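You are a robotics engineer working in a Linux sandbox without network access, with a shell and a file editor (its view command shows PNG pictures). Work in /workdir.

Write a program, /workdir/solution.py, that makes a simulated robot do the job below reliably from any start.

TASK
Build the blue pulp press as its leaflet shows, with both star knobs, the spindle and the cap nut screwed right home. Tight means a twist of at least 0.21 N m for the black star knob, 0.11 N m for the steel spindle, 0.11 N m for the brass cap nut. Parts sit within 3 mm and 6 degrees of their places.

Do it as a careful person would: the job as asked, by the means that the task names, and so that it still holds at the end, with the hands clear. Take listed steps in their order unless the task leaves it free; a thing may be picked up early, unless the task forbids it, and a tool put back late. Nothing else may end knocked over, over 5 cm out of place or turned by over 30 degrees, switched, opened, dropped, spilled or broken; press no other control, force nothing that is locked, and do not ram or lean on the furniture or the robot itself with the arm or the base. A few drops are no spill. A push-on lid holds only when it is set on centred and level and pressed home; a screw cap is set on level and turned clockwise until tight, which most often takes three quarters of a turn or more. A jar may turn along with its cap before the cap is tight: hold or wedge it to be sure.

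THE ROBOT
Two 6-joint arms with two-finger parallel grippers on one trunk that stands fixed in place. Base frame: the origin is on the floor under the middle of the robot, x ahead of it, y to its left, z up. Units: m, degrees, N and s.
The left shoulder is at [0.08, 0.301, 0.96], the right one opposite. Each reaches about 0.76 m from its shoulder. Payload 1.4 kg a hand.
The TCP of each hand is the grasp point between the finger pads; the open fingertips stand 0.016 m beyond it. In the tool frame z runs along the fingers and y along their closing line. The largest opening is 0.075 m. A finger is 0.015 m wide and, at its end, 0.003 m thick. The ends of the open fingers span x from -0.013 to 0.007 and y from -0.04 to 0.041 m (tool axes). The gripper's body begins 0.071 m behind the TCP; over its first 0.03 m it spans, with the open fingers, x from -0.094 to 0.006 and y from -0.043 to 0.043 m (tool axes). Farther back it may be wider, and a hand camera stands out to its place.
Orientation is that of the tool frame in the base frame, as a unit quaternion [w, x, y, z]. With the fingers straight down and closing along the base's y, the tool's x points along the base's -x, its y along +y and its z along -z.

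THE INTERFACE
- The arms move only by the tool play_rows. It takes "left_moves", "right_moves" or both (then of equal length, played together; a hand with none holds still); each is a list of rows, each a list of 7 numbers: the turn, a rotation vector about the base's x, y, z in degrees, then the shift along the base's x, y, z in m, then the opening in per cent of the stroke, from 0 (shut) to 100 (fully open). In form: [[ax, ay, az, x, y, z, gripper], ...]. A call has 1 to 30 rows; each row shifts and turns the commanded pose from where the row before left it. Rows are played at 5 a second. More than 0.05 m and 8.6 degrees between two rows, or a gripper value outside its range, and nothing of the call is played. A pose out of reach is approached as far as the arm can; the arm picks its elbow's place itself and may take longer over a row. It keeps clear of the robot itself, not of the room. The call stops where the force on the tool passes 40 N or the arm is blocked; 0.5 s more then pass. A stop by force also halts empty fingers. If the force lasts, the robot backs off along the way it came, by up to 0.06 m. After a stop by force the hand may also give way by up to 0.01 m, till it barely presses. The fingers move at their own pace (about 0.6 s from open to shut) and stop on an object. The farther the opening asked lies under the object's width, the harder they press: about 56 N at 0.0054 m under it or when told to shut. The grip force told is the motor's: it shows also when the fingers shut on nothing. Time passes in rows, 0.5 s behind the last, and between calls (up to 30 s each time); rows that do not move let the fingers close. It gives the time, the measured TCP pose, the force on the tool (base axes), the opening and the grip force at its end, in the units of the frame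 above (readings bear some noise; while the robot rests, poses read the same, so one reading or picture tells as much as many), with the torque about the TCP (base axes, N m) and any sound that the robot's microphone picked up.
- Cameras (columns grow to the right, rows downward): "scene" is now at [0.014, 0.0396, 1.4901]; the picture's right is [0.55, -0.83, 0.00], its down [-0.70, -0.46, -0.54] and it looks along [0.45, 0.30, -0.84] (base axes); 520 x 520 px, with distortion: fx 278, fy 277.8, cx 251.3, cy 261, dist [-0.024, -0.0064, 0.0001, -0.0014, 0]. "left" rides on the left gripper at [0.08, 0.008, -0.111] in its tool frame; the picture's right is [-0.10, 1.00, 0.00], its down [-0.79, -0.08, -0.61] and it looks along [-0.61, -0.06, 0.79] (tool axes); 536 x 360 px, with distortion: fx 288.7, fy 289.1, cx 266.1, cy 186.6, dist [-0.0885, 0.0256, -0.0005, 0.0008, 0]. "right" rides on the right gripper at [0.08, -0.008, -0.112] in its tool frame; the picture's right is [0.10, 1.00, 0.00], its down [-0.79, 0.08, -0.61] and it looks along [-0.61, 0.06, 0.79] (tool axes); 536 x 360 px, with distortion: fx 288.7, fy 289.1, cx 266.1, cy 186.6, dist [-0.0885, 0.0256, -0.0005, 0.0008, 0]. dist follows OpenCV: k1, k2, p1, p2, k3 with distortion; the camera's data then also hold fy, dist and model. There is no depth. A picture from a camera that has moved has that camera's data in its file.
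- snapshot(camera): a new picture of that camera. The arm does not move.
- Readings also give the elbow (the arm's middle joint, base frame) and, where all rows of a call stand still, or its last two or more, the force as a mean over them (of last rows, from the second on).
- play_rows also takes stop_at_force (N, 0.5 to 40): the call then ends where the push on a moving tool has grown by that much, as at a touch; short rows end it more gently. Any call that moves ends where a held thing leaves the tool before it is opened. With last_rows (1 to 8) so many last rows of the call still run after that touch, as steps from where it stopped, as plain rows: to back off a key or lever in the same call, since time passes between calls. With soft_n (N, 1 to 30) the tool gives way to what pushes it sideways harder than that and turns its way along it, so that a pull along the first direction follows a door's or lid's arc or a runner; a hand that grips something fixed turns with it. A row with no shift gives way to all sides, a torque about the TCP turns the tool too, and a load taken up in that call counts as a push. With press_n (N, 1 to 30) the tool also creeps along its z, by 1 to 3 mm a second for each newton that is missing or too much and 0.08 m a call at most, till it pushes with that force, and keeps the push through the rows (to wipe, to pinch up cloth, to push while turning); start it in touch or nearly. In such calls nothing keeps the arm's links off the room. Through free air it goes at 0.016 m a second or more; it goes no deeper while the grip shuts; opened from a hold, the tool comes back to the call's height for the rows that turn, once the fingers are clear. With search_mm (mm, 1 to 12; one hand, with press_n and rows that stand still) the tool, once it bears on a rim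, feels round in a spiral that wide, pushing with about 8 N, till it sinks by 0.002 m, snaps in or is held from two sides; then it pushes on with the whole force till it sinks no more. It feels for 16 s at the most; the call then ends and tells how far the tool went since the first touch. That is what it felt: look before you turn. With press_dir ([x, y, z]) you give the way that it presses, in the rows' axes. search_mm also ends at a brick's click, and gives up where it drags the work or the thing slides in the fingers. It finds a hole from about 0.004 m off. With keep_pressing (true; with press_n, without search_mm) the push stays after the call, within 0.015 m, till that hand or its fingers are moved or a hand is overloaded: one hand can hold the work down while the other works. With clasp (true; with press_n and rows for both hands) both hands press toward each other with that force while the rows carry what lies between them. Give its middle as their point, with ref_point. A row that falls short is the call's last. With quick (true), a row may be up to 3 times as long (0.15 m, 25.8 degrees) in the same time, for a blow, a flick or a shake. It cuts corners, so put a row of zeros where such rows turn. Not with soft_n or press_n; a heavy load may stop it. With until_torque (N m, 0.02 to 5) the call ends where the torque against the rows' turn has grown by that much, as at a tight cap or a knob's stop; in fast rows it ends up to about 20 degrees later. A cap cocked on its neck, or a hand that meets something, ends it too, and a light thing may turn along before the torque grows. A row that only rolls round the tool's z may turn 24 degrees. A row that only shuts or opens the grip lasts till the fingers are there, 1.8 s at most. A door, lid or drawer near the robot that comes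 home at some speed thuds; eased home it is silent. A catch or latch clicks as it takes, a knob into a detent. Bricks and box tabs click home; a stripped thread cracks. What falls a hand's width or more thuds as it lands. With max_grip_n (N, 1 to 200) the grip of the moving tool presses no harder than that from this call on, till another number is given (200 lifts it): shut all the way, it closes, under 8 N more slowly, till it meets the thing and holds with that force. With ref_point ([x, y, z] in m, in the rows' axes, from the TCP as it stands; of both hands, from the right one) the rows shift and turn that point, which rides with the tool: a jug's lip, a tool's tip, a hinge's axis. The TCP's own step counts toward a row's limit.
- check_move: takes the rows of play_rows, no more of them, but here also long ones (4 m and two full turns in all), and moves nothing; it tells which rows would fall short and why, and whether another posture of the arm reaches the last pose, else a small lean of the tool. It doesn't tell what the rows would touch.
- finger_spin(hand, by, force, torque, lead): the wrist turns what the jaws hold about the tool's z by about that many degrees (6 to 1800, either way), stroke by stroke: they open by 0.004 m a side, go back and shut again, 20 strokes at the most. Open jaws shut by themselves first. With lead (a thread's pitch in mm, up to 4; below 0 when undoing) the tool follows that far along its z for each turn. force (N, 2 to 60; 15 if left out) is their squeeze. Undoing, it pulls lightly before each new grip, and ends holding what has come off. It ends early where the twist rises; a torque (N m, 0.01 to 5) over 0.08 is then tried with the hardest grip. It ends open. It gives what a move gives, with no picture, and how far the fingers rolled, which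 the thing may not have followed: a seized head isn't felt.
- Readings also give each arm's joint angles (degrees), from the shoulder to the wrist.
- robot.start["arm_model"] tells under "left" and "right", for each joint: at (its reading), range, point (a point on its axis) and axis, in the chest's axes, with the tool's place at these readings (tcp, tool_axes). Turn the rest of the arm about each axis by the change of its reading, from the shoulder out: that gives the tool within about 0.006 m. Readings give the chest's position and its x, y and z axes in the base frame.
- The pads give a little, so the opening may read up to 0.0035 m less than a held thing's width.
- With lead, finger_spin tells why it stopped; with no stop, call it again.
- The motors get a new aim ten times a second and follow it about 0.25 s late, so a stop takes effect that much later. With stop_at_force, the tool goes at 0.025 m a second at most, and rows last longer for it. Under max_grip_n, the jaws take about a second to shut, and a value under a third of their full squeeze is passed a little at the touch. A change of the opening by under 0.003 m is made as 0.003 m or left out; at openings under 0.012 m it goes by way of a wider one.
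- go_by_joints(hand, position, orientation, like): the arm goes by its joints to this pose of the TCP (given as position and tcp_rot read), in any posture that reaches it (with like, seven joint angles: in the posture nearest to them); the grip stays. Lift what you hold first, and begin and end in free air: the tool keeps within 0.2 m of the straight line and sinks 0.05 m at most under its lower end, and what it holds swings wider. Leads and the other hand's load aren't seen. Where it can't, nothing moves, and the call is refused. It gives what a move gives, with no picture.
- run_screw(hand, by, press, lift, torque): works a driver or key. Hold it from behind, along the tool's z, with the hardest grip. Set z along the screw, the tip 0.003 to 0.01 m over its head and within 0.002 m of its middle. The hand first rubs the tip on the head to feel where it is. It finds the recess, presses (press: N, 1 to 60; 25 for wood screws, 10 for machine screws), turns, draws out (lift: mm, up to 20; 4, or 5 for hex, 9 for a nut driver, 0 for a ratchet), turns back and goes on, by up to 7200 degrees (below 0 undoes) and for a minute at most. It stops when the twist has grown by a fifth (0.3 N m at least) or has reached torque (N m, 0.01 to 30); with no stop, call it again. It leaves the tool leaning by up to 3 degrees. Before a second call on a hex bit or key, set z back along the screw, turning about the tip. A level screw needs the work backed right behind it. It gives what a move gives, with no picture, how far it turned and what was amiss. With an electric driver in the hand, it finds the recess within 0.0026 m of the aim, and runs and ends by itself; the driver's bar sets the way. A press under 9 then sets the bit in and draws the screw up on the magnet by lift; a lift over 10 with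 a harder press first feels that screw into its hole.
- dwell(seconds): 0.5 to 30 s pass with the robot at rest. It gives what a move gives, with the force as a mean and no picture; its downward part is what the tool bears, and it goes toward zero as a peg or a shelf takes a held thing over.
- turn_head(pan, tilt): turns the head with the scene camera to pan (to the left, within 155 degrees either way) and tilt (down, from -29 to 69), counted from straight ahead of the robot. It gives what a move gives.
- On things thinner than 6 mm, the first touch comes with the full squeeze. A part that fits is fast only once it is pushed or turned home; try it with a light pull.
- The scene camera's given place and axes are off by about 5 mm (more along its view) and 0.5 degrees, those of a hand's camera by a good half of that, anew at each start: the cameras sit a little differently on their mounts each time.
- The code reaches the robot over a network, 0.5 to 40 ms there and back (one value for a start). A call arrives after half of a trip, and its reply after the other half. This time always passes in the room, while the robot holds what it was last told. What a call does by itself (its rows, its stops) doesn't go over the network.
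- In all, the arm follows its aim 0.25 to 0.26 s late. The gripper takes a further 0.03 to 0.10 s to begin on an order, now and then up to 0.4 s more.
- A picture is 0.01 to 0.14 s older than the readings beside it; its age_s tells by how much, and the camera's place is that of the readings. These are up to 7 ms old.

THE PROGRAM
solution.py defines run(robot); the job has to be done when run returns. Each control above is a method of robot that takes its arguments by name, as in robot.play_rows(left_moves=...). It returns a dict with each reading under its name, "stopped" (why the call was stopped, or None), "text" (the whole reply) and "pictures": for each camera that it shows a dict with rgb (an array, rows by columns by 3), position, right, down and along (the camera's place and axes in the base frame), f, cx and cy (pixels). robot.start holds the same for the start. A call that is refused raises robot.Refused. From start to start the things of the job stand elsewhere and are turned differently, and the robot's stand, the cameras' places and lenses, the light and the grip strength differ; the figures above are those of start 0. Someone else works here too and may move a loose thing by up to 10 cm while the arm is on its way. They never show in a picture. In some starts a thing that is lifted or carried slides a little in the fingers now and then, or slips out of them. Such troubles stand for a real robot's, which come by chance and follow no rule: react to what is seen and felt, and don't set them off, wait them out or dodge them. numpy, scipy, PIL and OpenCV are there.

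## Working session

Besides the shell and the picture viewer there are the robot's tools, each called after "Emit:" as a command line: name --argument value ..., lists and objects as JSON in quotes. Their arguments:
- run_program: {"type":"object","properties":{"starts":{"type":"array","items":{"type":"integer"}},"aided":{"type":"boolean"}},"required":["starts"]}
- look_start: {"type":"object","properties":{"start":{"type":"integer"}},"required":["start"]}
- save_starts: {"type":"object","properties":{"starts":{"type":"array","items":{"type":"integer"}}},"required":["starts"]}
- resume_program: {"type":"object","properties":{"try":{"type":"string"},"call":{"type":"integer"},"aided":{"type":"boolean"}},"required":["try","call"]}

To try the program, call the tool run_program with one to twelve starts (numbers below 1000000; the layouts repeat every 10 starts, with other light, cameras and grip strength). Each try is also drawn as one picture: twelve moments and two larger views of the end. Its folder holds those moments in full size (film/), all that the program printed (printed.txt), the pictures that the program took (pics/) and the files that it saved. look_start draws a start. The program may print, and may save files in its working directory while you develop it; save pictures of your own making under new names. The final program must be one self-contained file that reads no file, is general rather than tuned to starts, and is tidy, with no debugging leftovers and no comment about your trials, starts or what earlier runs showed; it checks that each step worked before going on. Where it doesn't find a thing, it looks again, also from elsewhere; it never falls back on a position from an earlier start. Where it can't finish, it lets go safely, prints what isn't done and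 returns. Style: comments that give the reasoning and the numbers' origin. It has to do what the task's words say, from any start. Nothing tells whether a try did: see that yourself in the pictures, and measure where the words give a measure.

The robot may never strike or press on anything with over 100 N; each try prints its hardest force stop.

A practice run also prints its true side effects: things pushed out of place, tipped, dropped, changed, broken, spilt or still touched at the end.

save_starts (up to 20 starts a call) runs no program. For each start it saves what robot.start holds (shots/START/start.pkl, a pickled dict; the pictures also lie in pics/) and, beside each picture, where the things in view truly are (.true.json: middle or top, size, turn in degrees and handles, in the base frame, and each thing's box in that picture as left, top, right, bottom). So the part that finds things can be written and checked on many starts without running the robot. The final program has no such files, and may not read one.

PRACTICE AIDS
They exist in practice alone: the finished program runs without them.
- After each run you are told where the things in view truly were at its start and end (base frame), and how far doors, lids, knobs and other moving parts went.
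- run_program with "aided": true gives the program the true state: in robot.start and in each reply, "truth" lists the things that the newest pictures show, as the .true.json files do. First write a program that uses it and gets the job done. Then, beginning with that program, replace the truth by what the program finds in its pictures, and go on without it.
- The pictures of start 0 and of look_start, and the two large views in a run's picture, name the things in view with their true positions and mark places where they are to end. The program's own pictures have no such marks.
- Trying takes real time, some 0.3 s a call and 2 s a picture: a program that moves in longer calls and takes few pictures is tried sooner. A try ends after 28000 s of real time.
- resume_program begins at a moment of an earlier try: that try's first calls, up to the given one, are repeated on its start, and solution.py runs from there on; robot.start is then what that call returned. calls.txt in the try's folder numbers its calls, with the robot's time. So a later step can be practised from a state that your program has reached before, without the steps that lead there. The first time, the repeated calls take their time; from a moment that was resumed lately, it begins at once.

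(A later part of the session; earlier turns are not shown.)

```bash
cd /workdir; cat src/70_survey.py; cat dev/log.py dev/t_go.py dev/cfg.py
```

```text
# ------------------------------------------------------ getting to know robot and table

def persistent(look):
    """A look that is cut short is tried twice more; its vantage is drawn anew each time."""
    @functools.wraps(look)
    def again(self, *args, **options):
        for _ in range(2):
            try:
                return look(self, *args, **options)
            except Halted as mishap:
                print(f"{mishap}; looking from elsewhere".capitalize())
                self.draw_back()
        return look(self, *args, **options)
    return again


class Survey(Room):
    """Finds the base, measures the robot's own errors against it, then finds the parts."""

    def find_base(self):
        pan, tilt = self.robot.start["head pan, tilt"]
        for more in (0, 25, -25):
            if more:
                self.robot.turn_head(pan=pan + more, tilt=tilt)
            view = self.look()
            chart = Chart([view], shift(0.48, 0, self.table), (0.8, 1.4))
            for T in chart.candidates("base", np.eye(4), range(-180, 180, 5), 3):
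                base = Thing("base", SHAPES["base"], T)
                found = fit([view], [base], [base], {base: spread((0, 0, 3), (5, 5, 10))},
                            (4, 3, 3, 2, 2))[0]
                if found[base] > 0.5 and chart.colour_share(base, []) > 0.6:
                    self.base, self.things, self.table = base, [base], T[2, 3]
                    self.guess = base.T
                    self.fence_in(carried(base.T, [[-0.35, 0, 0], [0.35, 0, 0]]))
                    return view
        raise Mishap("the base is nowhere to be seen")

    def fence_in(self, P):
        """Only the room between the parts and the arms is known to be free. To the sides of
        it there may be bottles (0.1 m high), and farther out a wall."""
        self.fences = []
        for outward in np.outer((-1, 1), self.base.T[:3, 0]):
            parts = (P @ outward).max()
            parked = [arm.balls(PARKED, finger_balls(WIDEST)) for arm in self.arms]
            arms = max((centres @ outward + radii).max() for centres, radii in parked)
            self.fences.append((outward, parts + 0.07, max(parts + 0.11, arms + 0.04)))

    def fit_mount(self, arm, views):
        """The camera's true place on the hand, from where its pictures show the fingers."""
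        camera, copies = Frame(arm.mount), [copy.copy(view) for view in views]
        for view in copies:
            view.camera, view.hands, view.balls = camera, [], view.balls[:0]
        fingers = Thing("fingers", finger_outlines(arm.side, arm.opening), np.eye(4))
        fit(copies, [fingers], [], {camera: spread(0.3, 4)}, (16, 16, 12, 12, 8, 8, 5, 5, 3, 2, 2))
        arm.mount = camera.T
        for view in views:
            seen_from = view.camera.T
            view.camera.local = arm.mount
            view.camera.parent.T = seen_from @ inverse(arm.mount)

    @persistent
    def sight_base(self, arm, visited):
        """Takes a picture of the whole base from a posture unlike those visited, and finds
        from it where the hand truly is. The readings may be 6 degrees off at first."""
        centre = carried(self.base.T, [0, -0.02, 0.04])
        Q, cameras = self.vantages(arm, centre, 0.22, 0.55)
        distance = norm(cameras[:, :3, 3] - centre)
        merit = self.share_in_view(arm, cameras, carried(self.base.T, self.base.shape.skin[::9]))
        merit = merit ** 3 / distance ** 2
        if visited:
            merit *= cdist(Q * [2, 1, 1, 1, 1, 0.5], np.array(visited) * [2, 1, 1, 1, 1, 0.5]).min(1)
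        self.travel(arm, Q[merit.argmax()])
        view, hand = self.look(arm), arm.hand
        right, down, along = view.camera.T[:3, :3].T
        eye, aim = view.eye - hand.T[:3, 3], centre - hand.T[:3, 3]
        for step, n in ((0.5, 12), (0.3, 3)):
            hunt([view], [self.base], self.things, hand, twist_grid(
                (turning(right, step, eye), n), (turning(down, step, eye), n),
                (turning(unit(aim - eye), 3 * step, eye), 2)))
        found, _, doubt = fit([view], [self.base], self.things, {hand: spread(2, 12)})
        return view, found[self.base], doubt[hand]

    def solve_offsets(self, sightings):
        """The arms' errors and the base's pose that explain all sightings of the base best.
        The sizes expected of them were measured against the level table; flexing leaves
        about 0.6 mm and 0.15 degrees that none of them explains."""
        taken = [(self.arms.index(arm), angles, inverse(self.base.T) @ view.camera.parent.T,
                  np.linalg.inv(np.linalg.cholesky(doubt + spread(0.15, 0.6) ** 2)))
                 for arm, angles, view, doubt in sightings]

        def errors(x):
            offsets = x[:12].reshape(2, 6) * [1.3, 0.8, 0.8, 1.8, 1.8, 1.8]
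            askew = x[12:24].reshape(2, 6) @ spread((0.4, 0.4, 0), (6, 6, 2)) - [0, 1.1, 0, 0, 0, 0]
            seats = [shift(*shoulder(arm.side)) for arm in self.arms]
            stands = [nudged(T, twist) @ inverse(T) for T, twist in zip(seats, askew)]
            return offsets, stands, nudged(self.guess, spread((0, 0, 1), (10, 10, 8))[:, 2:] @ x[24:])

        def misfit(x):
            offsets, stands, base = errors(x)
            return np.concatenate([x] + [
                weight @ gap(base @ seen, stands[i] @ tool_pose(self.arms[i].side, angles + offsets[i]))
                for i, angles, seen, weight in taken])

        x = least_squares(misfit, np.zeros(28), loss="soft_l1", f_scale=2).x
        offsets, stands, self.base.T = errors(x)
        self.table = self.base.T[2, 3]
        for (_, _, view, _), (_, _, seen, _) in zip(sightings, taken):
            view.camera.parent.T = self.base.T @ seen
        for arm, offset, stand in zip(self.arms, offsets, stands):
            arm.offset, arm.stand, arm.usual_stand = offset, stand, stand
            arm.renew()
        return misfit(x)

    def calibrate(self):
        """Six good sightings for each arm; returns their pictures."""
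        sightings = []
        for arm in self.arms:
            visited, views = [], []
            while len(views) < 6:
                if len(visited) == 12:
                    raise Mishap(f"the {arm.name} hand gets no clear picture of the base")
                view, found, doubt = self.sight_base(arm, visited)
                visited.append(arm.q)
                if found > 0.5:
                    views.append(view)
                    sightings.append((arm, arm.q - arm.offset, view, doubt))
                    self.fit_mount(arm, views)
                    self.solve_offsets(sightings)
            self.park(arm)
        return [view for _, _, view, _ in sightings]

    @persistent
    def glance(self, point, span=0.12, earlier=(), floor=ROD_TOP * MM):
        """A picture of the table for `span` round a point, from as near and as steeply above
        as the nearer arm gets, and from elsewhere than the `earlier` pictures. While parts
        are still unaccounted for, the arm stays `floor` over the table."""
        arm = min(self.arms, key=lambda a: norm(shoulder(a.side) - point))
        self.park(self.other(arm))
        arm.asked, self.floor = WIDEST, min(self.floor, floor)
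        Q, cameras = self.vantages(arm, point, 0.09 + 1.3 * span, 0.5, 30000)
        if len(Q) == 0:
            raise Mishap(f"the {arm.name} hand gets no view of the table")
        x, y = grid(*[np.linspace(-span, span, 7)] * 2)
        P, eyes = point + np.c_[x, y, 0 * x + 0.01], cameras[:, :3, 3]
        merit = self.share_in_view(arm, cameras, P) ** 2 * (eyes - point)[:, 2] / norm(eyes - point) ** 3
        for view in earlier:
            merit *= np.minimum(norm(unit(eyes - point) - unit(view.eye - point)), 0.6)
        best = np.argsort(-merit)[:30]
        merit = [merit[k] * in_sight(P, eyes[k], self.things, np.zeros((0, 4))).mean() ** 2 for k in best]
        self.travel(arm, Q[best[np.argmax(merit)]])
        return self.place_view(self.look(arm))

    def find_leaflet(self, views):
        """The board that carries the leaflet leans behind the press. Its drawings would pass
        for parts, and the hands must stay off it."""
        board = Thing("leaflet", SHAPES["leaflet"], self.base.T @ shift(y=0.2))
        known, back = [self.base, board], self.base.T[:3, 1]
        hunt(views, [board], known, board, twist_grid((sliding(back, 3), 30), (turning(UP, 0.7), 25)))
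        hunt(views, [board], known, board,
             twist_grid((sliding(board.T[:3, 0], 2), 100), (sliding(back, 2), 2)))
        if fit(views, [board], known, {board: spread((0, 0, 1), (5, 5, 0))}, (4, 3, 2))[0][board] > 0.5:
            self.things.append(board)

    def likeness(self, thing, views):
        """Lays a thing on the pictures that show it best; tells how well it fits them."""
        known = [t for t in self.things if t is not thing] + [thing]
        best = sorted(views, key=lambda v: -v.edges(thing, known)[3].sum())[:5]
        found, in_view, _ = fit(best, [thing], known, {thing: spread((0, 0, 8), (4, 4, 0))},
                                (4, 3, 2, 2))
        return found[thing] * (in_view[thing] > 15)

    def named(self, name):
        return [t for t in self.things if t.name == name]

    def vacant(self, thing):
        """Whether a thing could lie there: in front of the leaflet, and not inside another."""
        behind = any(carried(inverse(t.T), thing.T[:3, 3])[1] > 0.02 for t in self.named("leaflet"))
        return not behind and not any(overlap(thing, other) for other in self.things)

    def spot(self, name, chart):
        """The part that a chart shows, or None. Even a faint part shows over 0.43 of its
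        edges, and chance matches stay below that."""
        if name == "spindle":
            return self.spot_spindle(chart)
        guesses = [Thing(name, SHAPES[name], T)
                   for T in chart.candidates(name, np.eye(4), YAWS.get(name, [0]), 12)]
        matches = [(0.425, None)]
        for thing in list(filter(self.vacant, guesses))[:4]:
            merit = self.likeness(thing, chart.views) * min(chart.colour_share(thing, self.things) / 0.5, 1)
            matches += [(merit, thing)] * self.vacant(thing)
        self.note("spot", name, [m for m, _ in matches[1:]])
        return max(matches, key=lambda match: match[0])[1]

    def match_spindle(self, views, point, reach, expected=None):
        """The spindle's best pose within `reach` mm of a point on the table, and its merit.
        It may lie on the table or on the holder's plate, or stand in the holder's socket.
        One picture may mistake its ends by a merit of 1 or 2, so an `expected` axis gets 3."""
        others, holders = [t for t in self.things if t.name != "spindle"], self.named("holder")
        cues = [steel_cues(view, others, point) for view in views]

        def best(poses, moves):
            merits = sum(spindle_merits(v, c, others, poses, moves) for v, c in zip(views, cues))
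            if expected is not None:
                merits -= 3 * (poses[:, None, :3, 2] @ expected < 0.95)
            i, j = np.unravel_index(merits.argmax(), merits.shape)
            return merits[i, j], Thing("spindle", SHAPES["spindle"], shift(*moves[j]) @ poses[i])

        def lying(point, reach, step, yaws):
            x, y = grid(*[np.arange(-reach, reach + step / 2, step) * MM] * 2)
            moves = np.c_[x, y, 0 * x]
            for holder in holders:
                under = carried(inverse(holder.T), point + moves + 3 * MM * UP)
                moves[holder.shape.distance(under) < 0, 2] = 7.5 * MM
            return best(shift(*point) @ turn("z", yaws) @ LYING, moves)

        rough = lying(point, reach, 2 + reach // 20, np.arange(0, 360, 9))[1].T @ inverse(LYING)
        matches = [lying(np.r_[rough[:2, 3], point[2]], 3, 0.75, bearing(rough[:3, 0]) + np.arange(-8, 9, 2))]
        for socket in (holder.T @ at(y=52, z=10) for holder in holders):
            if norm(socket[:3, 3] - point) < 0.04:
                matches.append(best(socket[None], np.zeros((1, 3))))
        return max(matches, key=lambda match: match[0])

    def spot_spindle(self, chart):
        """From afar it is no more than a glint. So the glints are ranked by the pictures at
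        hand, and then looked at closely from three sides."""
        points = [(T @ inverse(LYING))[:3, 3]
                  for T in chart.candidates("spindle", LYING, range(0, 180, 6), 10)
                  if self.vacant(Thing("spindle", SHAPES["spindle"], T))]
        guesses, seen, best = [], [], (10, None)
        for point in points + [carried(t.T, [0, 0.052, 0]) for t in self.named("holder")]:
            ring = point + Tube.ring(0.04, 0.015)[0][::10]
            views = sorted(chart.views, key=lambda v: v.shows(ring, self.things).mean() ** 2
                           * (point - v.eye)[2] / norm(v.eye - point) ** 3)
            guesses.append(self.match_spindle(views[:2], point, 24))
        self.note("glints", [round(m, 1) for m, _ in guesses])
        for _, guess in sorted(guesses, key=lambda guess: -guess[0]):
            point = spot_under(guess, self.table)
            if best[0] < 16 and len(seen) < 5 and all(norm(point - p) > 0.02 for p in seen):
                seen.append(point)
                views = [self.glance(point, 0.07, floor=0.075)]
                merit, thing = self.match_spindle(views, point, 24)
                if merit > 2.5:
                    for _ in range(2):
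                        views.append(self.glance(spot_under(thing, self.table), 0.07, views, 0.075))
                    merit, thing = self.match_spindle(views, point, 24)
                self.note("spindle", views, [thing], merit)
                if merit > best[0] and not any(overlap(thing, t) for t in self.things if t.name != "holder"):
                    best = merit, thing
        return best[1]

    def chart(self, views, origin, size, boldly=False):
        """What is known is left out of the pictures. But the spindle may lie on the holder,
        and a part that is still missing may stand in front of the leaflet's drawings."""
        kept = ("holder", "leaflet") if boldly else ("holder",)
        return Chart(views, origin, size, [t for t in self.things if t.name not in kept])

    def find_clutter(self, views):
        """Other things on the table: where all pictures see a colour that no known part has."""
        chart = Chart(views, self.base.T, (1.3, 0.5), self.things)
        solid, points = True, [np.array([[0, 0, 0.0]])]
        for z in range(8, 140, 16):
            solid = solid & (chart.layer(z, "vivid").real > 0.8)
            i, j = np.nonzero(cv2.erode(np.uint8(solid), np.ones((3, 3)))[::2, ::2])
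            points += [chart.place(2 * i, 2 * j, (z + more) * MM)[:, :3, 3] for more in (0, 16)]
        self.clutter = cKDTree(np.concatenate(points))

    def place_view(self, view):
        """Corrects a hand's picture by the things that are known."""
        known = [t for t in self.things if t.name not in ("leaflet", "spindle")]
        if known:
            hand, (right, down, _) = view.camera.parent, view.camera.T[:3, :3].T
            hunt([view], known, self.things, hand, twist_grid((sliding(right, 1.2), 5), (sliding(down, 1.2), 5)))
            fit([view], known, self.things, {hand: spread(0.4, 3)}, (6, 4, 3, 2))
        return view

    def overview(self, earlier=()):
        """Pictures of the table on both sides of the press, and behind it if it's not the
        first time."""
        places = [(x, y) for x in (-0.25, 0.27) for y in (-0.1, 0.1)]
        if earlier:
            places = (places + [(-0.06, 0.1), (0.06, 0.1)]) + self.dice.uniform(-0.04, 0.04, (6, 2))
        return [self.glance(carried(self.base.T, [x, y, 0]), earlier=earlier[-6:]) for x, y in places]

    def find_again(self, thing):
        """Looks for a thing that has been moved or dropped: round its last place from two
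        sides, then all over the table."""
        group = [t for t in self.things if thing in t.chain()]
        last, views = spot_under(thing, self.table), []
        self.things = [t for t in self.things if t not in group]
        floor, self.floor = self.floor, min(2 * thing.shape.radius, ROD_TOP * MM) - ROOMY / 2
        try:
            for attempt in range(4):
                wide = attempt > 1
                views += self.overview(views) if wide else [self.glance(last, earlier=views)]
                region = (self.base.T, TABLE) if wide else (shift(*last), (0.34, 0.34))
                for boldly in (False, True):
                    found = self.spot(thing.name, self.chart(views, *region, boldly))
                    self.note("again", views[-1:], [found or thing], bool(found))
                    if found:
                        thing.parent, thing.local = None, found.T
                        self.extent = np.r_[self.extent, [thing.T[:3, 3]]]
                        self.fence_in(self.extent)
                        return
            raise Mishap(f"the {thing.name} is nowhere to be seen")
        finally:
            self.things, self.floor = self.things + group, floor

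    def survey(self):
        for arm in self.arms:
            self.park(arm)
        views = [self.find_base()] + self.calibrate()
        fit(views[:1], [self.base], self.things, {self.head: spread(0.5, 5)})
        views += self.overview()
        self.find_leaflet(views)
        for attempt in range(6):
            # Each round leaves out what the ones before have found: the faintest parts come last.
            for names in (("yoke", "holder", "ram", "wheel", "knob", "nut", "dish", "basket", "disc"),
                          ("cup", "pillar")):
                chart = self.chart(views, self.base.T, TABLE, boldly=attempt % 2)
                for name in names:
                    for _ in range(self.lacking(name)):
                        self.things += filter(None, [self.spot(name, chart)])
            if not any(self.lacking(name) for name in PARTS if name != "spindle"):
                break
            if attempt % 2:
                views += self.overview(views)
        self.find_clutter(views)
        for attempt in range(3):
            if self.lacking("spindle"):
                views += self.overview(views) if attempt else []
                self.things += filter(None, [self.spot("spindle", self.chart(views, self.base.T, TABLE))])
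        self.stake_out()
        return views

    def lacking(self, name):
        return (len(PARTS[name].seats) if name in PARTS else 1) - len(self.named(name))

    def stake_out(self):
        """Between the parts' places there is sure to be table to put things down on."""
        self.extent = np.array([t.T[:3, 3] for t in self.things if t.name != "leaflet"])
        x, y = grid(*[np.arange(-0.5, 0.5, 0.01)] * 2)
        P, sides = carried(self.base.T, np.c_[x, y, 0 * x]), ConvexHull(self.extent[:, :2]).equations
        self.bench = P[(P[:, :2] @ sides[:, :2].T + sides[:, 2]).max(1) < 0]
        self.fence_in(self.extent)
        # The table's height is known better than any thing's place, hence the 4 mm.
        self.floor = -4 * MM


UP = np.array([0, 0, 1.0])
LYING = at(z=14.5) @ turn("y", 90) @ at(z=-44)      # the spindle, balanced on its collar
YAWS = dict(knob=range(0, 72, 12), dish=range(0, 360, 10), yoke=range(0, 180, 5),
            holder=range(0, 360, 5), base=range(0, 360, 5))
TABLE = (0.9, 0.48)     # the region round the press that is searched for parts


def spot_under(thing, table):
    return np.r_[carried(thing.T, thing.shape.centre)[:2], table]


def overlap(a, b):
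    inside = b.shape.distance(carried(inverse(b.T) @ a.T, a.shape.skin)) < -1 * MM
    apart = norm(carried(a.T, a.shape.centre) - carried(b.T, b.shape.centre))
    return inside.mean() > 0.1 or (apart < 15 * MM and "holder" not in (a.name, b.name))
import pickle, time, traceback, re, resource
np.set_printoptions(suppress=True,precision=2,linewidth=170)
class Done(Exception):pass
LIMIT=[3600]
class Tap:
    def __init__(s,robot):
        s.r=robot;s.start=robot.start;s.Refused=robot.Refused;s.calls=[];s.truth={};s.last=robot.start;s.t0=time.time();s.note(robot.start)
    def note(s,r):
        T=r.get('truth') or []
        s.now=T
        for t in T: s.truth[(t['name'],tuple(np.round(t['centre'],3)))]=t
    def __getattr__(s,n):
        if n.startswith('__'): raise AttributeError(n)
        f=getattr(s.r,n)
        def g(**k):
            if time.time()-s.t0>LIMIT[0]: LIMIT[0]+=200;raise Done('wall limit')
            r=f(**k);s.note(r)
            if 't' in r and 'left_position' in r:s.last=r
            s.calls.append((n,k,{a:b for a,b in r.items() if a not in('pictures',)}))
            odd=[l for l in r.get('text','').split('\n') if re.search('sound|heard|thud|crack|click',l)]
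            if r.get('stopped') or odd or 'out of reach' in r.get('text',''): say('   !',n,r.get('stopped'),odd,r.get('sound'),[(r.get(a+'_moment'),r.get(a+'_ft_force')) for a in SIDES if a+'_moves' in k])
            return r
        return g
    def __reduce__(s): return (dict,())
MOVES=[]
_move=Arm.move
def move(self,corners,pace=1.0,free=True,*a,**k):
    q0=self.q.copy();r=_move(self,corners,pace,free,*a,**k)
    MOVES.append(dict(arm=self.name,q0=q0,goal=np.array(corners[-1]),q=self.q.copy(),aim=self.aim.copy(),read=self.reading.copy(),way=self.way.copy(),free=free,held=self.held and self.held.name,rest=k.get('rest',3),pace=pace));return r
Arm.move=move
def _gs(s): return {k:v for k,v in s.__dict__.items() if k!='slope'}
def _ss(s,d): s.__dict__.update(d);s.slope=slopes(s.rgb)
View.__getstate__=_gs;View.__setstate__=_ss
class Pk(pickle.Pickler):
    def persistent_id(s,o):
        if isinstance(o,Shape):
            for k,v in SHAPES.items():
                if v is o:return 'S'+k
        if o is TRUNK:return 'T'
        if isinstance(o,Tap):return 'R'
    def reducer_override(s,o):
        if isinstance(o,type) and o.__name__ in globals() and globals()[o.__name__] is o and o.__module__==Shape.__module__: return (eval,("__import__('builtins').SOL['%s']"%o.__name__,))
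        return NotImplemented
import builtins;builtins.SOL=globals()
def dump(o,f):
    with open(f,'wb') as h: Pk(h).dump(o)
LOGF=open('dev.txt','w')
def say(*a): print(*a,file=LOGF,flush=True)
import os
os.makedirs('my',exist_ok=True)
def overlay(v,subjects,things,sc=2,gamma=0.8):
    im=cv2.resize((255*(v.rgb/255.)**gamma).astype(np.uint8),None,fx=sc,fy=sc,interpolation=cv2.INTER_CUBIC)
    for t in subjects:
        P,uv,n,sh=v.edges(t,things)
        if not len(P):continue
        d,w=v.match(uv,n,2)
        for p,ok in zip(uv,(abs(d)<1)&(w>0.1)):
            x,y=((p+.5)*sc-.5).round().astype(int);im[y:y+2,x:x+2]=(0,255,0) if ok else (255,0,0)
    return im
NOTE=[0]
def fmt(x):
    if isinstance(x,np.ndarray) and x.shape==(6,): return str((x*[1,1,1,1e3,1e3,1e3]).round(1))
    if isinstance(x,(float,np.floating)): return '%.4f'%x if abs(x)<.1 else '%.2f'%x
    if isinstance(x,(tuple,list)): return ' '.join(map(fmt,x))
    return str(x)
def note(s,kind,*a):
    if a and (isinstance(a[0],View) or isinstance(a[0],list) and isinstance(a[0][0],View)):
        V=a[0] if isinstance(a[0],list) else [a[0]];S=a[1] if isinstance(a[1],list) else [a[1]];NOTE[0]+=1
        for i,v in enumerate(V): cv2.imwrite('my/%03d_%d.jpg'%(NOTE[0],i),overlay(v,S,s.things)[:,:,::-1])
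        dump(dict(kind=kind,views=V,subjects=S,things=s.things,truth=s.robot.now,arms=s.arms),'my/%03d.pkl'%NOTE[0])
        a=('#%d'%NOTE[0],)+a[2:]
        if S[-1].parent in [x.hand for x in s.arms] and S[-1].name in PARTS: a+=('inhand',(carried(S[-1].local,[0,0,PARTS[S[-1].name].pinch*MM])*1e3).round(1),np.degrees(np.arctan2(-S[-1].local[0,2],-S[-1].local[2,2])).round(1))
    say('[%d]'%(len(s.robot.calls)+s.robot.base),kind,fmt(a))
Room.note=note
Tap.base=0
_trim=Arm.trim
def trim(s,goal,slack,point=np.zeros(3),*aa,**k):
    o=[];p=s.play
    def play(*a,**k):
        p(*a,**k);o.append((gap(s.hand.T@shift(*point),goal@shift(*point))[3:]*1e3).round(1).tolist())
    o.append((gap(s.hand.T@shift(*point),goal@shift(*point))[3:]*1e3).round(1).tolist())
    s.play=play
    try: r=_trim(s,goal,slack,point,*aa,**k)
    finally: del s.play
    say('   trim',str(o[:-1]).replace(' ','').replace('],[',' '),'rot',gap(s.hand.T,goal)[:3].round(1));return r
Arm.trim=trim
def checkpoint(s,tag):
    n=len(s.robot.calls)+s.robot.base;dump(s,'my/at%d.pkl'%n);say('== checkpoint',tag,n,'t',s.robot.last['t'],'wall',round(time.time()-s.robot.t0),'cpu',round(time.process_time()),'MB',resource.getrusage(0).ru_maxrss//1000)
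class Up(pickle.Unpickler):
    def persistent_load(s,k): return SHAPES[k[1:]] if k[0]=='S' else TRUNK if k=='T' else s.R
def restore(R,f):
    u=Up(open(f,'rb'));u.R=R;R.base=int(f.split('/at')[1][:-4]);return u.load()
def truth_of(s,name):
    return [(t['centre'],t.get('yaw'),t.get('tilt')) for t in s.robot.now if t['name'].endswith(name)]
START=int(os.getcwd().split('start')[-1].split('/')[0]) if 'start' in os.getcwd() else -1
say('start',START,os.getcwd())
def true_pose(s,name):
    """truth of the newest pictures, in the program's frame"""
    T=list(s.robot.truth.values());b=[t for t in T if t['name'].endswith('base')][-1];t=[t for t in T if t['name'].endswith(name)][-1]
    TB=shift(*b['centre'][:2],.74)@turn('z',b['yaw']+0.)@at(y=29.5);c=np.array(t['centre'])
    P=shift(*c)@turn('z',t.get('yaw',0)+0.)@turn('y',-t['tilt'])@at(z=-43)
    return s.base.T@inverse(TB)@P
_advance=Job.advance
def advance(s,thing,seat):
    r=_advance(s,thing,seat)
    if r: say('   truth',truth_of(s,thing.name));checkpoint(s,thing.name)
    if r and thing.name==STRESS.get(START): STRESS.pop(START);stress(s,thing,seat,np.arange(2,40,2.5))
    return r
Job.advance=advance
def stress(s,thing,seat,levels):
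    arm,grasp,spins=s.plan_strokes(thing,seat)
    s.surround(arm,thing,grasp,spins[0]-bearing((inverse(seat.T)@thing.T)[:3,0]),0.014)
    axis=pose(seat.T[:3,:3],thing.T[:3,3]);arm.grip(0,56);T0=arm.hand.T;k=arm.name
    try:
      for a in levels:
        q=arm.joints(axis@grasp.tool(spins[0]-a));arm.play(arm.aims_along([q]),3);r=s.robot.last
        say('   stress',a,'turned',round(-bearing((arm.hand.T@inverse(T0))[:3,0]),1),'M',r[k+'_moment'],'F',r[k+'_ft_force'],'w',arm.opening)
    except Halted:pass
    arm.relax();arm.grip(grasp.gape(.014));s.eye_on(arm,thing,1);say('   truth',truth_of(s,thing.name),truth_of(s,'base'));arm.rise(.045)
_screw=Screwing.screw
def screw(s,thing,seat):
    say('   truth before',truth_of(s,thing.name));_screw(s,thing,seat)
Screwing.screw=screw
_check=Handling.check_seat
def check_seat(s,arms,thing,seat,rise):
    try:_check(s,arms,thing,seat,rise)
    except Mishap as e:
        say('   truth',truth_of(s,thing.name));raise
Handling.check_seat=check_seat
_order=Job.order
Job.order=lambda s:[x for x in _order(s) if x[0].name not in SKIP.get(START,())]
_eye=Handling.eye_on
def eye_on(s,arm,thing,reach):
    r=_eye(s,arm,thing,reach)
    if thing.parent or thing.name=='spindle': say('   true',truth_of(s,thing.name))
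    return r
Handling.eye_on=eye_on
_again=Survey.find_again
def find_again(s,thing):
    try:_again(s,thing)
    finally:say('   truth',truth_of(s,thing.name),'believed',carried(thing.T,thing.shape.centre).round(3).tolist())
Survey.find_again=find_again
def run(robot):
    R=Tap(robot);s=None
    try:
        s=Job(R);V=s.survey()
        dump(dict(s=s,V=V,truth=list(R.truth.values()),moves=MOVES),'log.pkl');checkpoint(s,'survey')
        say([(t.name,t.T[:3,3].round(3).tolist()) for t in s.things])
        s.build()
    except Done as e:say('done',e)
    except Exception: say(traceback.format_exc())
    try: s.finish()
    except Exception: say(traceback.format_exc())
    dump(dict(moves=MOVES,calls=R.calls),'calls.pkl')
LIMIT[0]=7000
LOW=('cup','dish','disc','basket','ram')
SKIP={}
STRESS={51:'nut',54:'nut',55:'knob'}
```

```bash
cd /workdir; for s in 51 52 58 56; do echo == $s; n=$(grep -n "get round the knob" runs/024_start$s/dev.txt | head -1 | cut -d: -f1); sed -n "$((n-14)),$((n+3))p" runs/024_start$s/dev.txt | cut -c1-260; done
```

```text
== 51
[604] step 4.00 3.01 0.61
[605] step 6.00 4.30 0.56
[606] step 8.44 6.69 0.62
[606] stroke True False 6.69 0.62 0.0320 0.0000
   ! play_rows None [] None [([0.01, -0.02, 0.0], [0.7, -0.8, -0.8])]
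[608] mishap the right arm was hindered
   truth before [([0.51, -0.045, 0.91], 83.0, 0), ([0.617, -0.459, 0.75], -128.0, 0)]
[609] strokes knob 0.47 1 40 180.00 120.00
[611] eye #82 0.58
   true [([0.51, -0.045, 0.91], 83.0, 0), ([0.617, -0.459, 0.75], -128.0, 0)]
[613] eye #83 0.50
   true [([0.51, -0.045, 0.91], 83.0, 0), ([0.617, -0.459, 0.75], -128.0, 0)]
   trim [[-8.6,-2.9,5.5 -8.0,-2.8,3.3 -4.7,0.8,5.0 -0.4,-0.4,4.5 -0.6,-0.5,4.6 3.4,1.1,0.2]] rot [-2.1  1.4  3. ]
   trim [[-0.9,-4.3,43.5 -5.7,-5.4,16.2 -5.5,-3.2,5.6 -5.3,-2.4,3.5 -3.8,-1.8,4.5 -5.3,-2.4,-0.3 -5.4,-2.4,-0.7]] rot [-1.9  2.1  2.5]
[627] mishap the fingers don't get round the knob
[630] spot knob 
[630] again #84 False
[630] spot knob 
== 52
[579] miss [ 2.3 -1.8 -2.4  0.1 -0.2 -2.8]
[580] depth 0.0062 [  0.1  -4.1 -90.9   0.8   0.2  -9.8]
   trim [[0.8,0.2,0.0 -0.3,-0.3,-3.1 0.5,0.1,-1.3 -0.2,-0.2,-3.2 0.5,0.1,-1.1]] rot [ 2.5 -2.3 -2.4]
[586] seat [ -0.   -4.6 -91.    1.    0.4  -8. ]
[591] sight #88 0.73 0.72
[591] set knob [-0.   -0.11 -0.2 ] 1.70 90.61 0.72
   truth before [([0.56, 0.005, 0.918], 151.0, 0), ([0.537, -0.294, 0.75], -72.0, 0)]
[591] strokes knob 0.47 0 60 120.00 120.00
[595] eye #89 0.74
   true [([0.56, 0.005, 0.918], 151.0, 0), ([0.537, -0.294, 0.75], -72.0, 0)]
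[597] eye #90 0.73
   true [([0.56, 0.005, 0.918], 152.0, 0), ([0.537, -0.294, 0.75], -72.0, 0)]
   trim [[20.7,-17.4,11.8 22.4,-23.3,31.1 24.1,-27.1,39.5 20.5,-22.6,28.7 12.6,-14.2,5.3 13.5,-13.9,10.4]] rot [-4.8  0.2  7. ]
   trim [[10.7,-9.9,-36.8 20.8,-18.8,1.0 -7.5,8.6,7.9 1.3,-2.2,-2.1 3.7,-3.1,11.3 4.7,-3.7,12.9 3.8,-4.5,23.6]] rot [0.1 2.7 5.4]
[611] mishap the fingers don't get round the knob
[614] spot knob 
[614] again #91 False
[614] spot knob 
== 58
[530] miss [ 0.3  0.9 -0.7  0.1  0.2 -1.4]
[531] depth 0.0092 [   0.1   -0.8 -153.9    0.3    0.1   -6.8]
   trim [[0.3,0.1,0.0]] rot [ 0.6  0.  -0.8]
[533] seat [   0.1   -0.8 -153.9    0.1    0.    -7. ]
[538] sight #73 0.73 0.74
[538] set knob [ 0.4  -0.24 -0.11] 1.97 152.94 0.74
   truth before [([0.483, -0.368, 0.75], -20.0, 0), ([0.56, -0.045, 0.918], -151.0, 0)]
[538] strokes knob 0.46 0 70 112.50 112.50
[543] eye #74 0.71
   true [([0.483, -0.368, 0.75], -20.0, 0), ([0.56, -0.045, 0.918], -151.0, 0)]
[545] eye #75 0.71
   true [([0.483, -0.368, 0.75], -20.0, 0), ([0.56, -0.045, 0.918], -151.0, 0)]
   trim [[0.8,0.1,-4.1]] rot [0.7 0.3 0.9]
   trim [[-4.6,3.7,-7.4 -1.3,1.2,-4.1 -1.8,1.9,-10.6 3.6,-5.2,14.8 -3.0,5.7,-19.4 1.6,0.1,0.2 -0.2,2.8,-14.4]] rot [-0.1 -0.3 -0.6]
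[554] mishap the fingers don't get round the knob
[557] spot knob 
[557] again #76 False
[557] spot knob 
== 56
[670] step 8.00 5.10 0.63
[670] stroke True True 5.10 0.63 0.0317 -0.0011
[674] eye #84 0.49
   true [([0.403, -0.233, 0.75], 136.0, 0), ([0.51, 0.205, 0.91], -149.0, 0)]
[674] high [ 0.   0.  13.4 -0.1  0.1 -1.8]
[676] sight #85 0.89 0.70
[676] set knob [-0.3   0.47 -1.43] 2.50 15.78 0.70
   truth [([0.403, -0.233, 0.75], 136.0, 0), ([0.51, 0.205, 0.91], -149.0, 0)]
== checkpoint knob 676 t 1193.5 wall 2383 cpu 172 MB 477
[676] plan knob 0.93 0 40 22.50 22.50 True
[679] eye #86 0.72
[681] eye #87 0.67
   trim [[2.2,-5.0,12.6 0.0,1.3,4.1]] rot [-0.4 -0.2  0.3]
   trim [[0.3,-1.2,2.5 -1.7,2.1,-2.4 -1.9,2.7,-3.4 -1.4,2.0,-2.1 0.6,-1.1,3.0 -2.2,3.4,-5.0 -2.2,3.3,-4.9]] rot [ 0.5  0.3 -0.3]
[691] mishap the fingers don't get round the knob
[695] spot knob 0.76 0.39 0.0987 0.21
[695] again #88 True
   truth [([0.403, -0.233, 0.75], 136.0, 0), ([0.51, 0.205, 0.91], -149.0, 0)] believed [0.41, -0.227, 0.744]
```

```bash
cd /workdir; cat src/30_kinematics.py; cat rk4.py | head -30; cat off.py | head -60
```

```text
# ----------------------------------------------------------------------- the arms' build
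# From robot.start["arm_model"]. Of the seven joints that are read, the third never moves;
# the other six are: swing, shoulder, elbow, and the wrist's pitch, yaw and roll.
# `side` is 1 for the left arm and -1 for the right, its mirror image.

SIDES = {"left": 1, "right": -1}
LOWEST = np.array([-148, -88, 2, -88, 2, -118.0])
HIGHEST = np.array([173, 118, 175, 88, 178, 118.0])
UPPER_ARM, FOREARM, WRIST = 0.264, np.hypot(0.245, 0.06), 0.074
CROOK = np.degrees(np.arctan2(0.06, 0.245))     # the elbow's reading with the arm straight
TOOL = shift(0.044, 0, 0.1663)                  # the TCP, from where yaw and roll axes meet
STIFFNESS = np.radians([80, 80, 80, 10, 10, 10])    # N m a degree, from force against lag
DOWN = turn("y", 180)                           # fingers down, camera towards -x
WIDEST = 0.075


def shoulder(side):
    return np.array([0.06, 0.3 * side, 0.96])


def links(side, q):
    """The frames that follow the six joints. Each link lies along its frame's z."""
    q = np.moveaxis(q, -1, 0)
    swing = shift(*shoulder(side)) @ turn("z", -side * q[0])
    upper = swing @ shift(0.02) @ turn("y", q[1])
    fore = upper @ shift(z=UPPER_ARM) @ turn("y", q[2] - CROOK)
    pitch = fore @ shift(z=FOREARM) @ turn("y", q[3] + CROOK)
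    yaw = pitch @ shift(z=WRIST) @ turn("x", -side * (q[4] - 90))
    return swing, upper, fore, pitch, yaw, yaw @ turn("z", -side * q[5])


def tool_pose(side, q):
    return links(side, q)[5] @ TOOL


def jacobian(side, q, point=None):
    """The tool's twist (at `point`, else at the TCP) for one degree of each joint."""
    frames = links(side, q)
    point = (frames[5] @ TOOL)[:3, 3] if point is None else point
    columns = []
    for T, axis, sign in zip(frames, (2, 1, 1, 1, 0, 2), (-side, 1, 1, 1, -side, -side)):
        w = sign * T[:3, axis]
        columns.append(np.r_[w, np.radians(np.cross(w, point - T[:3, 3]))])
    return np.array(columns).T


def joints_for(side, T):
    """Joint angles for a tool pose, elbow up. Out of reach, the arm comes out straight."""
    x, z = T[..., :3, 0], T[..., :3, 2]
    wrist = (T @ inverse(TOOL))[..., :3, 3] - shoulder(side)
    swing = turn("z", bearing(wrist))
    out, across = swing[..., :3, 0], swing[..., :3, 1]
    pitch = np.arctan2((z * out).sum(-1), z[..., 2]) % (2 * np.pi)
    a = norm(wrist[..., :2]) - 0.02 - WRIST * np.sin(pitch)
    b = wrist[..., 2] - WRIST * np.cos(pitch)
    bend = np.arccos(np.clip((a * a + b * b - UPPER_ARM ** 2 - FOREARM ** 2)
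                             / (2 * UPPER_ARM * FOREARM), -1, 1))
    lift = np.arctan2(a, b) - np.arctan2(FOREARM * np.sin(bend),
                                         UPPER_ARM + FOREARM * np.cos(bend))
    yaw = np.arccos(np.clip(-side * (z * across).sum(-1), -1, 1))
    x0 = (swing @ turn("y", np.degrees(pitch)))[..., :3, 0]
    roll = -side * np.arctan2((np.cross(x0, x) * z).sum(-1), (x0 * x).sum(-1))
    lift, bend, pitch, yaw, roll = np.degrees([lift, bend, pitch, yaw, roll])
    return np.stack([-side * bearing(wrist), lift, bend + CROOK,
                     pitch - lift - bend - CROOK, yaw, roll], -1)


def attainable(q):
    """The nearest angles that the robot is sure to accept as an aim."""
    return np.clip(q, np.maximum(LOWEST + 0.5, [-180, -180, CROOK + 6, -180, -180, -180]),
                   HIGHEST - 0.5)


def leeway(q):
    """Degrees to the nearest joint limit. An elbow within 10 degrees of straight counts as
    one, for there the robot's own solution strays, and so does a wrist near gimbal lock."""
    low = np.maximum(LOWEST, [-180, -180, CROOK + 10, -180, 15, -180])
    high = np.minimum(HIGHEST, [180, 180, 180, 180, 165, 180])
    return np.minimum(q - low, high - q).min(-1)


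# The hand in its tool frame, in mm, measured in pictures. A finger is a wedge; its sections
# are (z, back edge's x, thickness), and its front face lies at x = 7.
FINGER = [(16, -6, 3), (-12, -30, 7.5), (-54, -67, 25), (-70, -80, 25)]
# The left hand's finger outlines as its camera sees them, y counted from each pad's face.
FINGER_OUTLINES = {
    -1: [(-38, -1.1, -22.4), (-5.6, 0.6, 13.9), (5.7, 0, 16.3), (7.1, -2.2, 15.7),
         (7.1, -7.1, -11.6), (6.9, -24.8, -53.4), (7, -24.7, -61)],
    1: [(-29.8, 1, -13.6), (-5.9, 0.2, 14.9), (5.5, 0.6, 17.1), (6.8, 2.9, 16.5),
        (7.2, 7.6, -11.7), (6.5, 24, -49.2), (4.7, 25.3, -66)]}


def hand_shape(opening):
    """Fingers and rail, for what they hide."""
    solids = [Prism(-90, -66, box(-94, 8, -50, 50), seen="")]
    for sign in (-1, 1):
        for pair in zip(FINGER, FINGER[1:]):
            solids.append(Hull([(x, sign * y, z) for z, back, thick in pair
                                for x in (back - 1, 8) for y in (0, thick + 1)],
                               shift(y=sign * opening / 2)))
    return Shape(*solids)


def finger_outlines(side, opening):
    return Shape(*[Outline(np.array(line) * [1, side, 1], shift(y=sign * side * opening / 2))
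                   for sign, line in FINGER_OUTLINES.items()])


def finger_balls(opening):
    balls = []
    for z in (14, 7, -1, -11, -23, -37, -51, -63):
        back, thick = (np.interp(-z, [-f[0] for f in FINGER], [f[i] for f in FINGER])
                       for i in (1, 2))
        r = max(thick / 2, 2)
        for x in np.linspace(back + r, 7 - r, 3 if z > 5 else 4):
            balls += [(x, sign * (opening / MM / 2 + r), z, r) for sign in (-1, 1)]
    return np.array(balls) * MM


def body_balls(side):
    """Balls (x, y, z, radius) that cover the arm short of its fingers, link by link."""
    hand = [(x, y, -80, 13) for x in (-4, -24, -44, -64, -84) for y in (-34, -12, 12, 34)]
    hand += [(-44, 0, -105, 30), (-44, 0, -135, 30), (-82, 0, -97, 16),
             (87, 8 * side, -120, 19), (62, 6 * side, -123, 8), (45, 4 * side, -124, 8),
             (28, 3 * side, -125, 8), (10, 0, -125, 10)]
    upper = [(0, 0, z, 48) for z in (150, 205, 264)]
    fore = [(-58 * (1 - z / 252), 0, z, r) for z, r in (
        (0, 42), (45, 42), (90, 42), (130, 42), (165, 42), (198, 48), (226, 51), (252, 51))]
    pitch = [(0, 0, 74, 39), (-55, 0, 74, 37), (-45, 0, 30, 30)]
    return [np.array(b) * MM for b in (upper, fore, pitch, hand)]


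def arm_balls(side, q, extra=np.zeros((0, 4))):
    """The arm as balls in the base frame, with `extra` ones that ride on the tool."""
    frames = links(side, q)
    upper, fore, pitch, hand = body_balls(side)
    groups = [(frames[1], upper), (frames[2], fore), (frames[3], pitch),
              (frames[5] @ TOOL, np.r_[hand, extra])]
    return (np.concatenate([carried(T, b[:, :3]) for T, b in groups], -2),
            np.concatenate([b[:, 3] for _, b in groups]))


# The robot's own trunk: the beam, the housings of both shoulders and the post of its head.
TRUNK = Thing("trunk", Shape(
    Prism(700, 905, box(-70, 155, -430, 430), seen=""),
    *[Tube(900, 1010, 55, at=at(60, y), seen="") for y in (-300, 300)],
    Tube(900, 1450, 45, at=at(-30), seen="")), np.eye(4))
from off import *
D=load('runs/023_start49/calls.pkl');C=D['calls']
for nid,lo,hi in ((79,683,697),(82,707,721),(85,732,747)):
    N=load('runs/023_start49/my/%03d.pkl'%nid);arm=N['arms'][0];w=N['subjects'][-1]
    print('wheel',w.T[:3,3].round(4),[t['centre'] for t in N['truth'] if 'wheel' in t['name']])
    for i in range(lo-1,hi):
        n,k,r=C[i]
        if 'left_position' not in r or n=='snapshot':
            print(i,n,[t['centre'] for t in r.get('truth',[]) if 'wheel' in t['name']]);continue
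        arm.read(r);T=arm.hand.T;tip=(T@TIP)[:3,3]
        B=carried(T,finger_balls(0)[:,:3]);low=(B[:,2]-finger_balls(0)[:,3]).min()
        cam=carried(T,np.array([.087,.008,-.12]))
        print(i,len(k.get('left_moves',[])),'tip',((tip-w.T[:3,3])*1e3).round(1),'low %.1f cam %.1f'%((low-w.T[2,3])*1e3,(cam[2]-.019-w.T[2,3])*1e3),'tilt %.0f'%(180-lean(T)),'x',T[:3,0].round(2),'F',r['left_ft_force'],'q',arm.q.round(0),r['stopped'])
"""offline helpers: from off import *"""
import sys,types,pickle,json,glob,time,os
import build
_m=types.ModuleType('solution');sys.modules['solution']=_m
open('/tmp/joined.py','w').write(build.source())
exec(compile(build.source(),'/tmp/joined.py','exec'),_m.__dict__)
globals().update({k:v for k,v in _m.__dict__.items() if not k.startswith('__')})
from sheet import sheet,crop
np.set_printoptions(suppress=True,precision=2,linewidth=170)
class Still:
    def __init__(s,n): s.start=pickle.load(open(f'/workdir/shots/{n}/start.pkl','rb'))
    def snapshot(s,camera): return s.start
def true_things(T):
    out=[]
    for t in T:
        n=t['name'].split()[-1]
        if n not in SHAPES: continue
        c=np.array(t['centre']);Y=turn('z',t.get('yaw',0)+0.)
        if n=='spindle' and t.get('tilt',0)>30: P=shift(*c)@Y@turn('y',-t['tilt'])@at(z=-43)
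        else:
            z=t['foot_top_z'][0] if 'foot_top_z' in t else c[2]-SHAPES[n].centre[2]
            P=shift(c[0],c[1],z)@Y@at(y={'base':29.5,'dish':14}.get(n,0))
        out.append(Thing(n,SHAPES[n],P))
    return out
def shot_truth(n):
    th={}
    for c in ['scene','left','right']:
        for t in json.load(open(f'/workdir/shots/{n}/pics/000_{c}.true.json'))['things']: th[(t['name'],tuple(t['centre']))]=t
    return list(th.values())
def overlay(v,subjects,things,sc=2,gamma=0.75,box=None):
    im=cv2.resize((255*(v.rgb/255.)**gamma).astype(np.uint8),None,fx=sc,fy=sc,interpolation=cv2.INTER_CUBIC)
    for t in subjects:
        P,uv,n,sh=v.edges(t,things)
        if not len(P):continue
        d,w=v.match(uv,n,2)
        for p,ok in zip(uv,(abs(d)<1)&(w>0.1)):
            x,y=((p+.5)*sc-.5).round().astype(int);im[y:y+1+(sc>2),x:x+1+(sc>2)]=(0,255,0) if ok else (255,0,0)
    if box is not None:
        c=((v.project(box[0])+.5)*sc).astype(int);h=int(box[1]*sc);im=cv2.getRectSubPix(im,(2*h,2*h),(float(c[0]),float(c[1])))
    return im
import builtins;builtins.SOL=_m.__dict__
def _ss(s,d): s.__dict__.update(d);s.slope=slopes(s.rgb)
View.__setstate__=_ss
class Up(pickle.Unpickler):
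    def persistent_load(s,k): return SHAPES[k[1:]] if k[0]=='S' else TRUNK if k=='T' else None
def load(f): return Up(open(f,'rb')).load()
```

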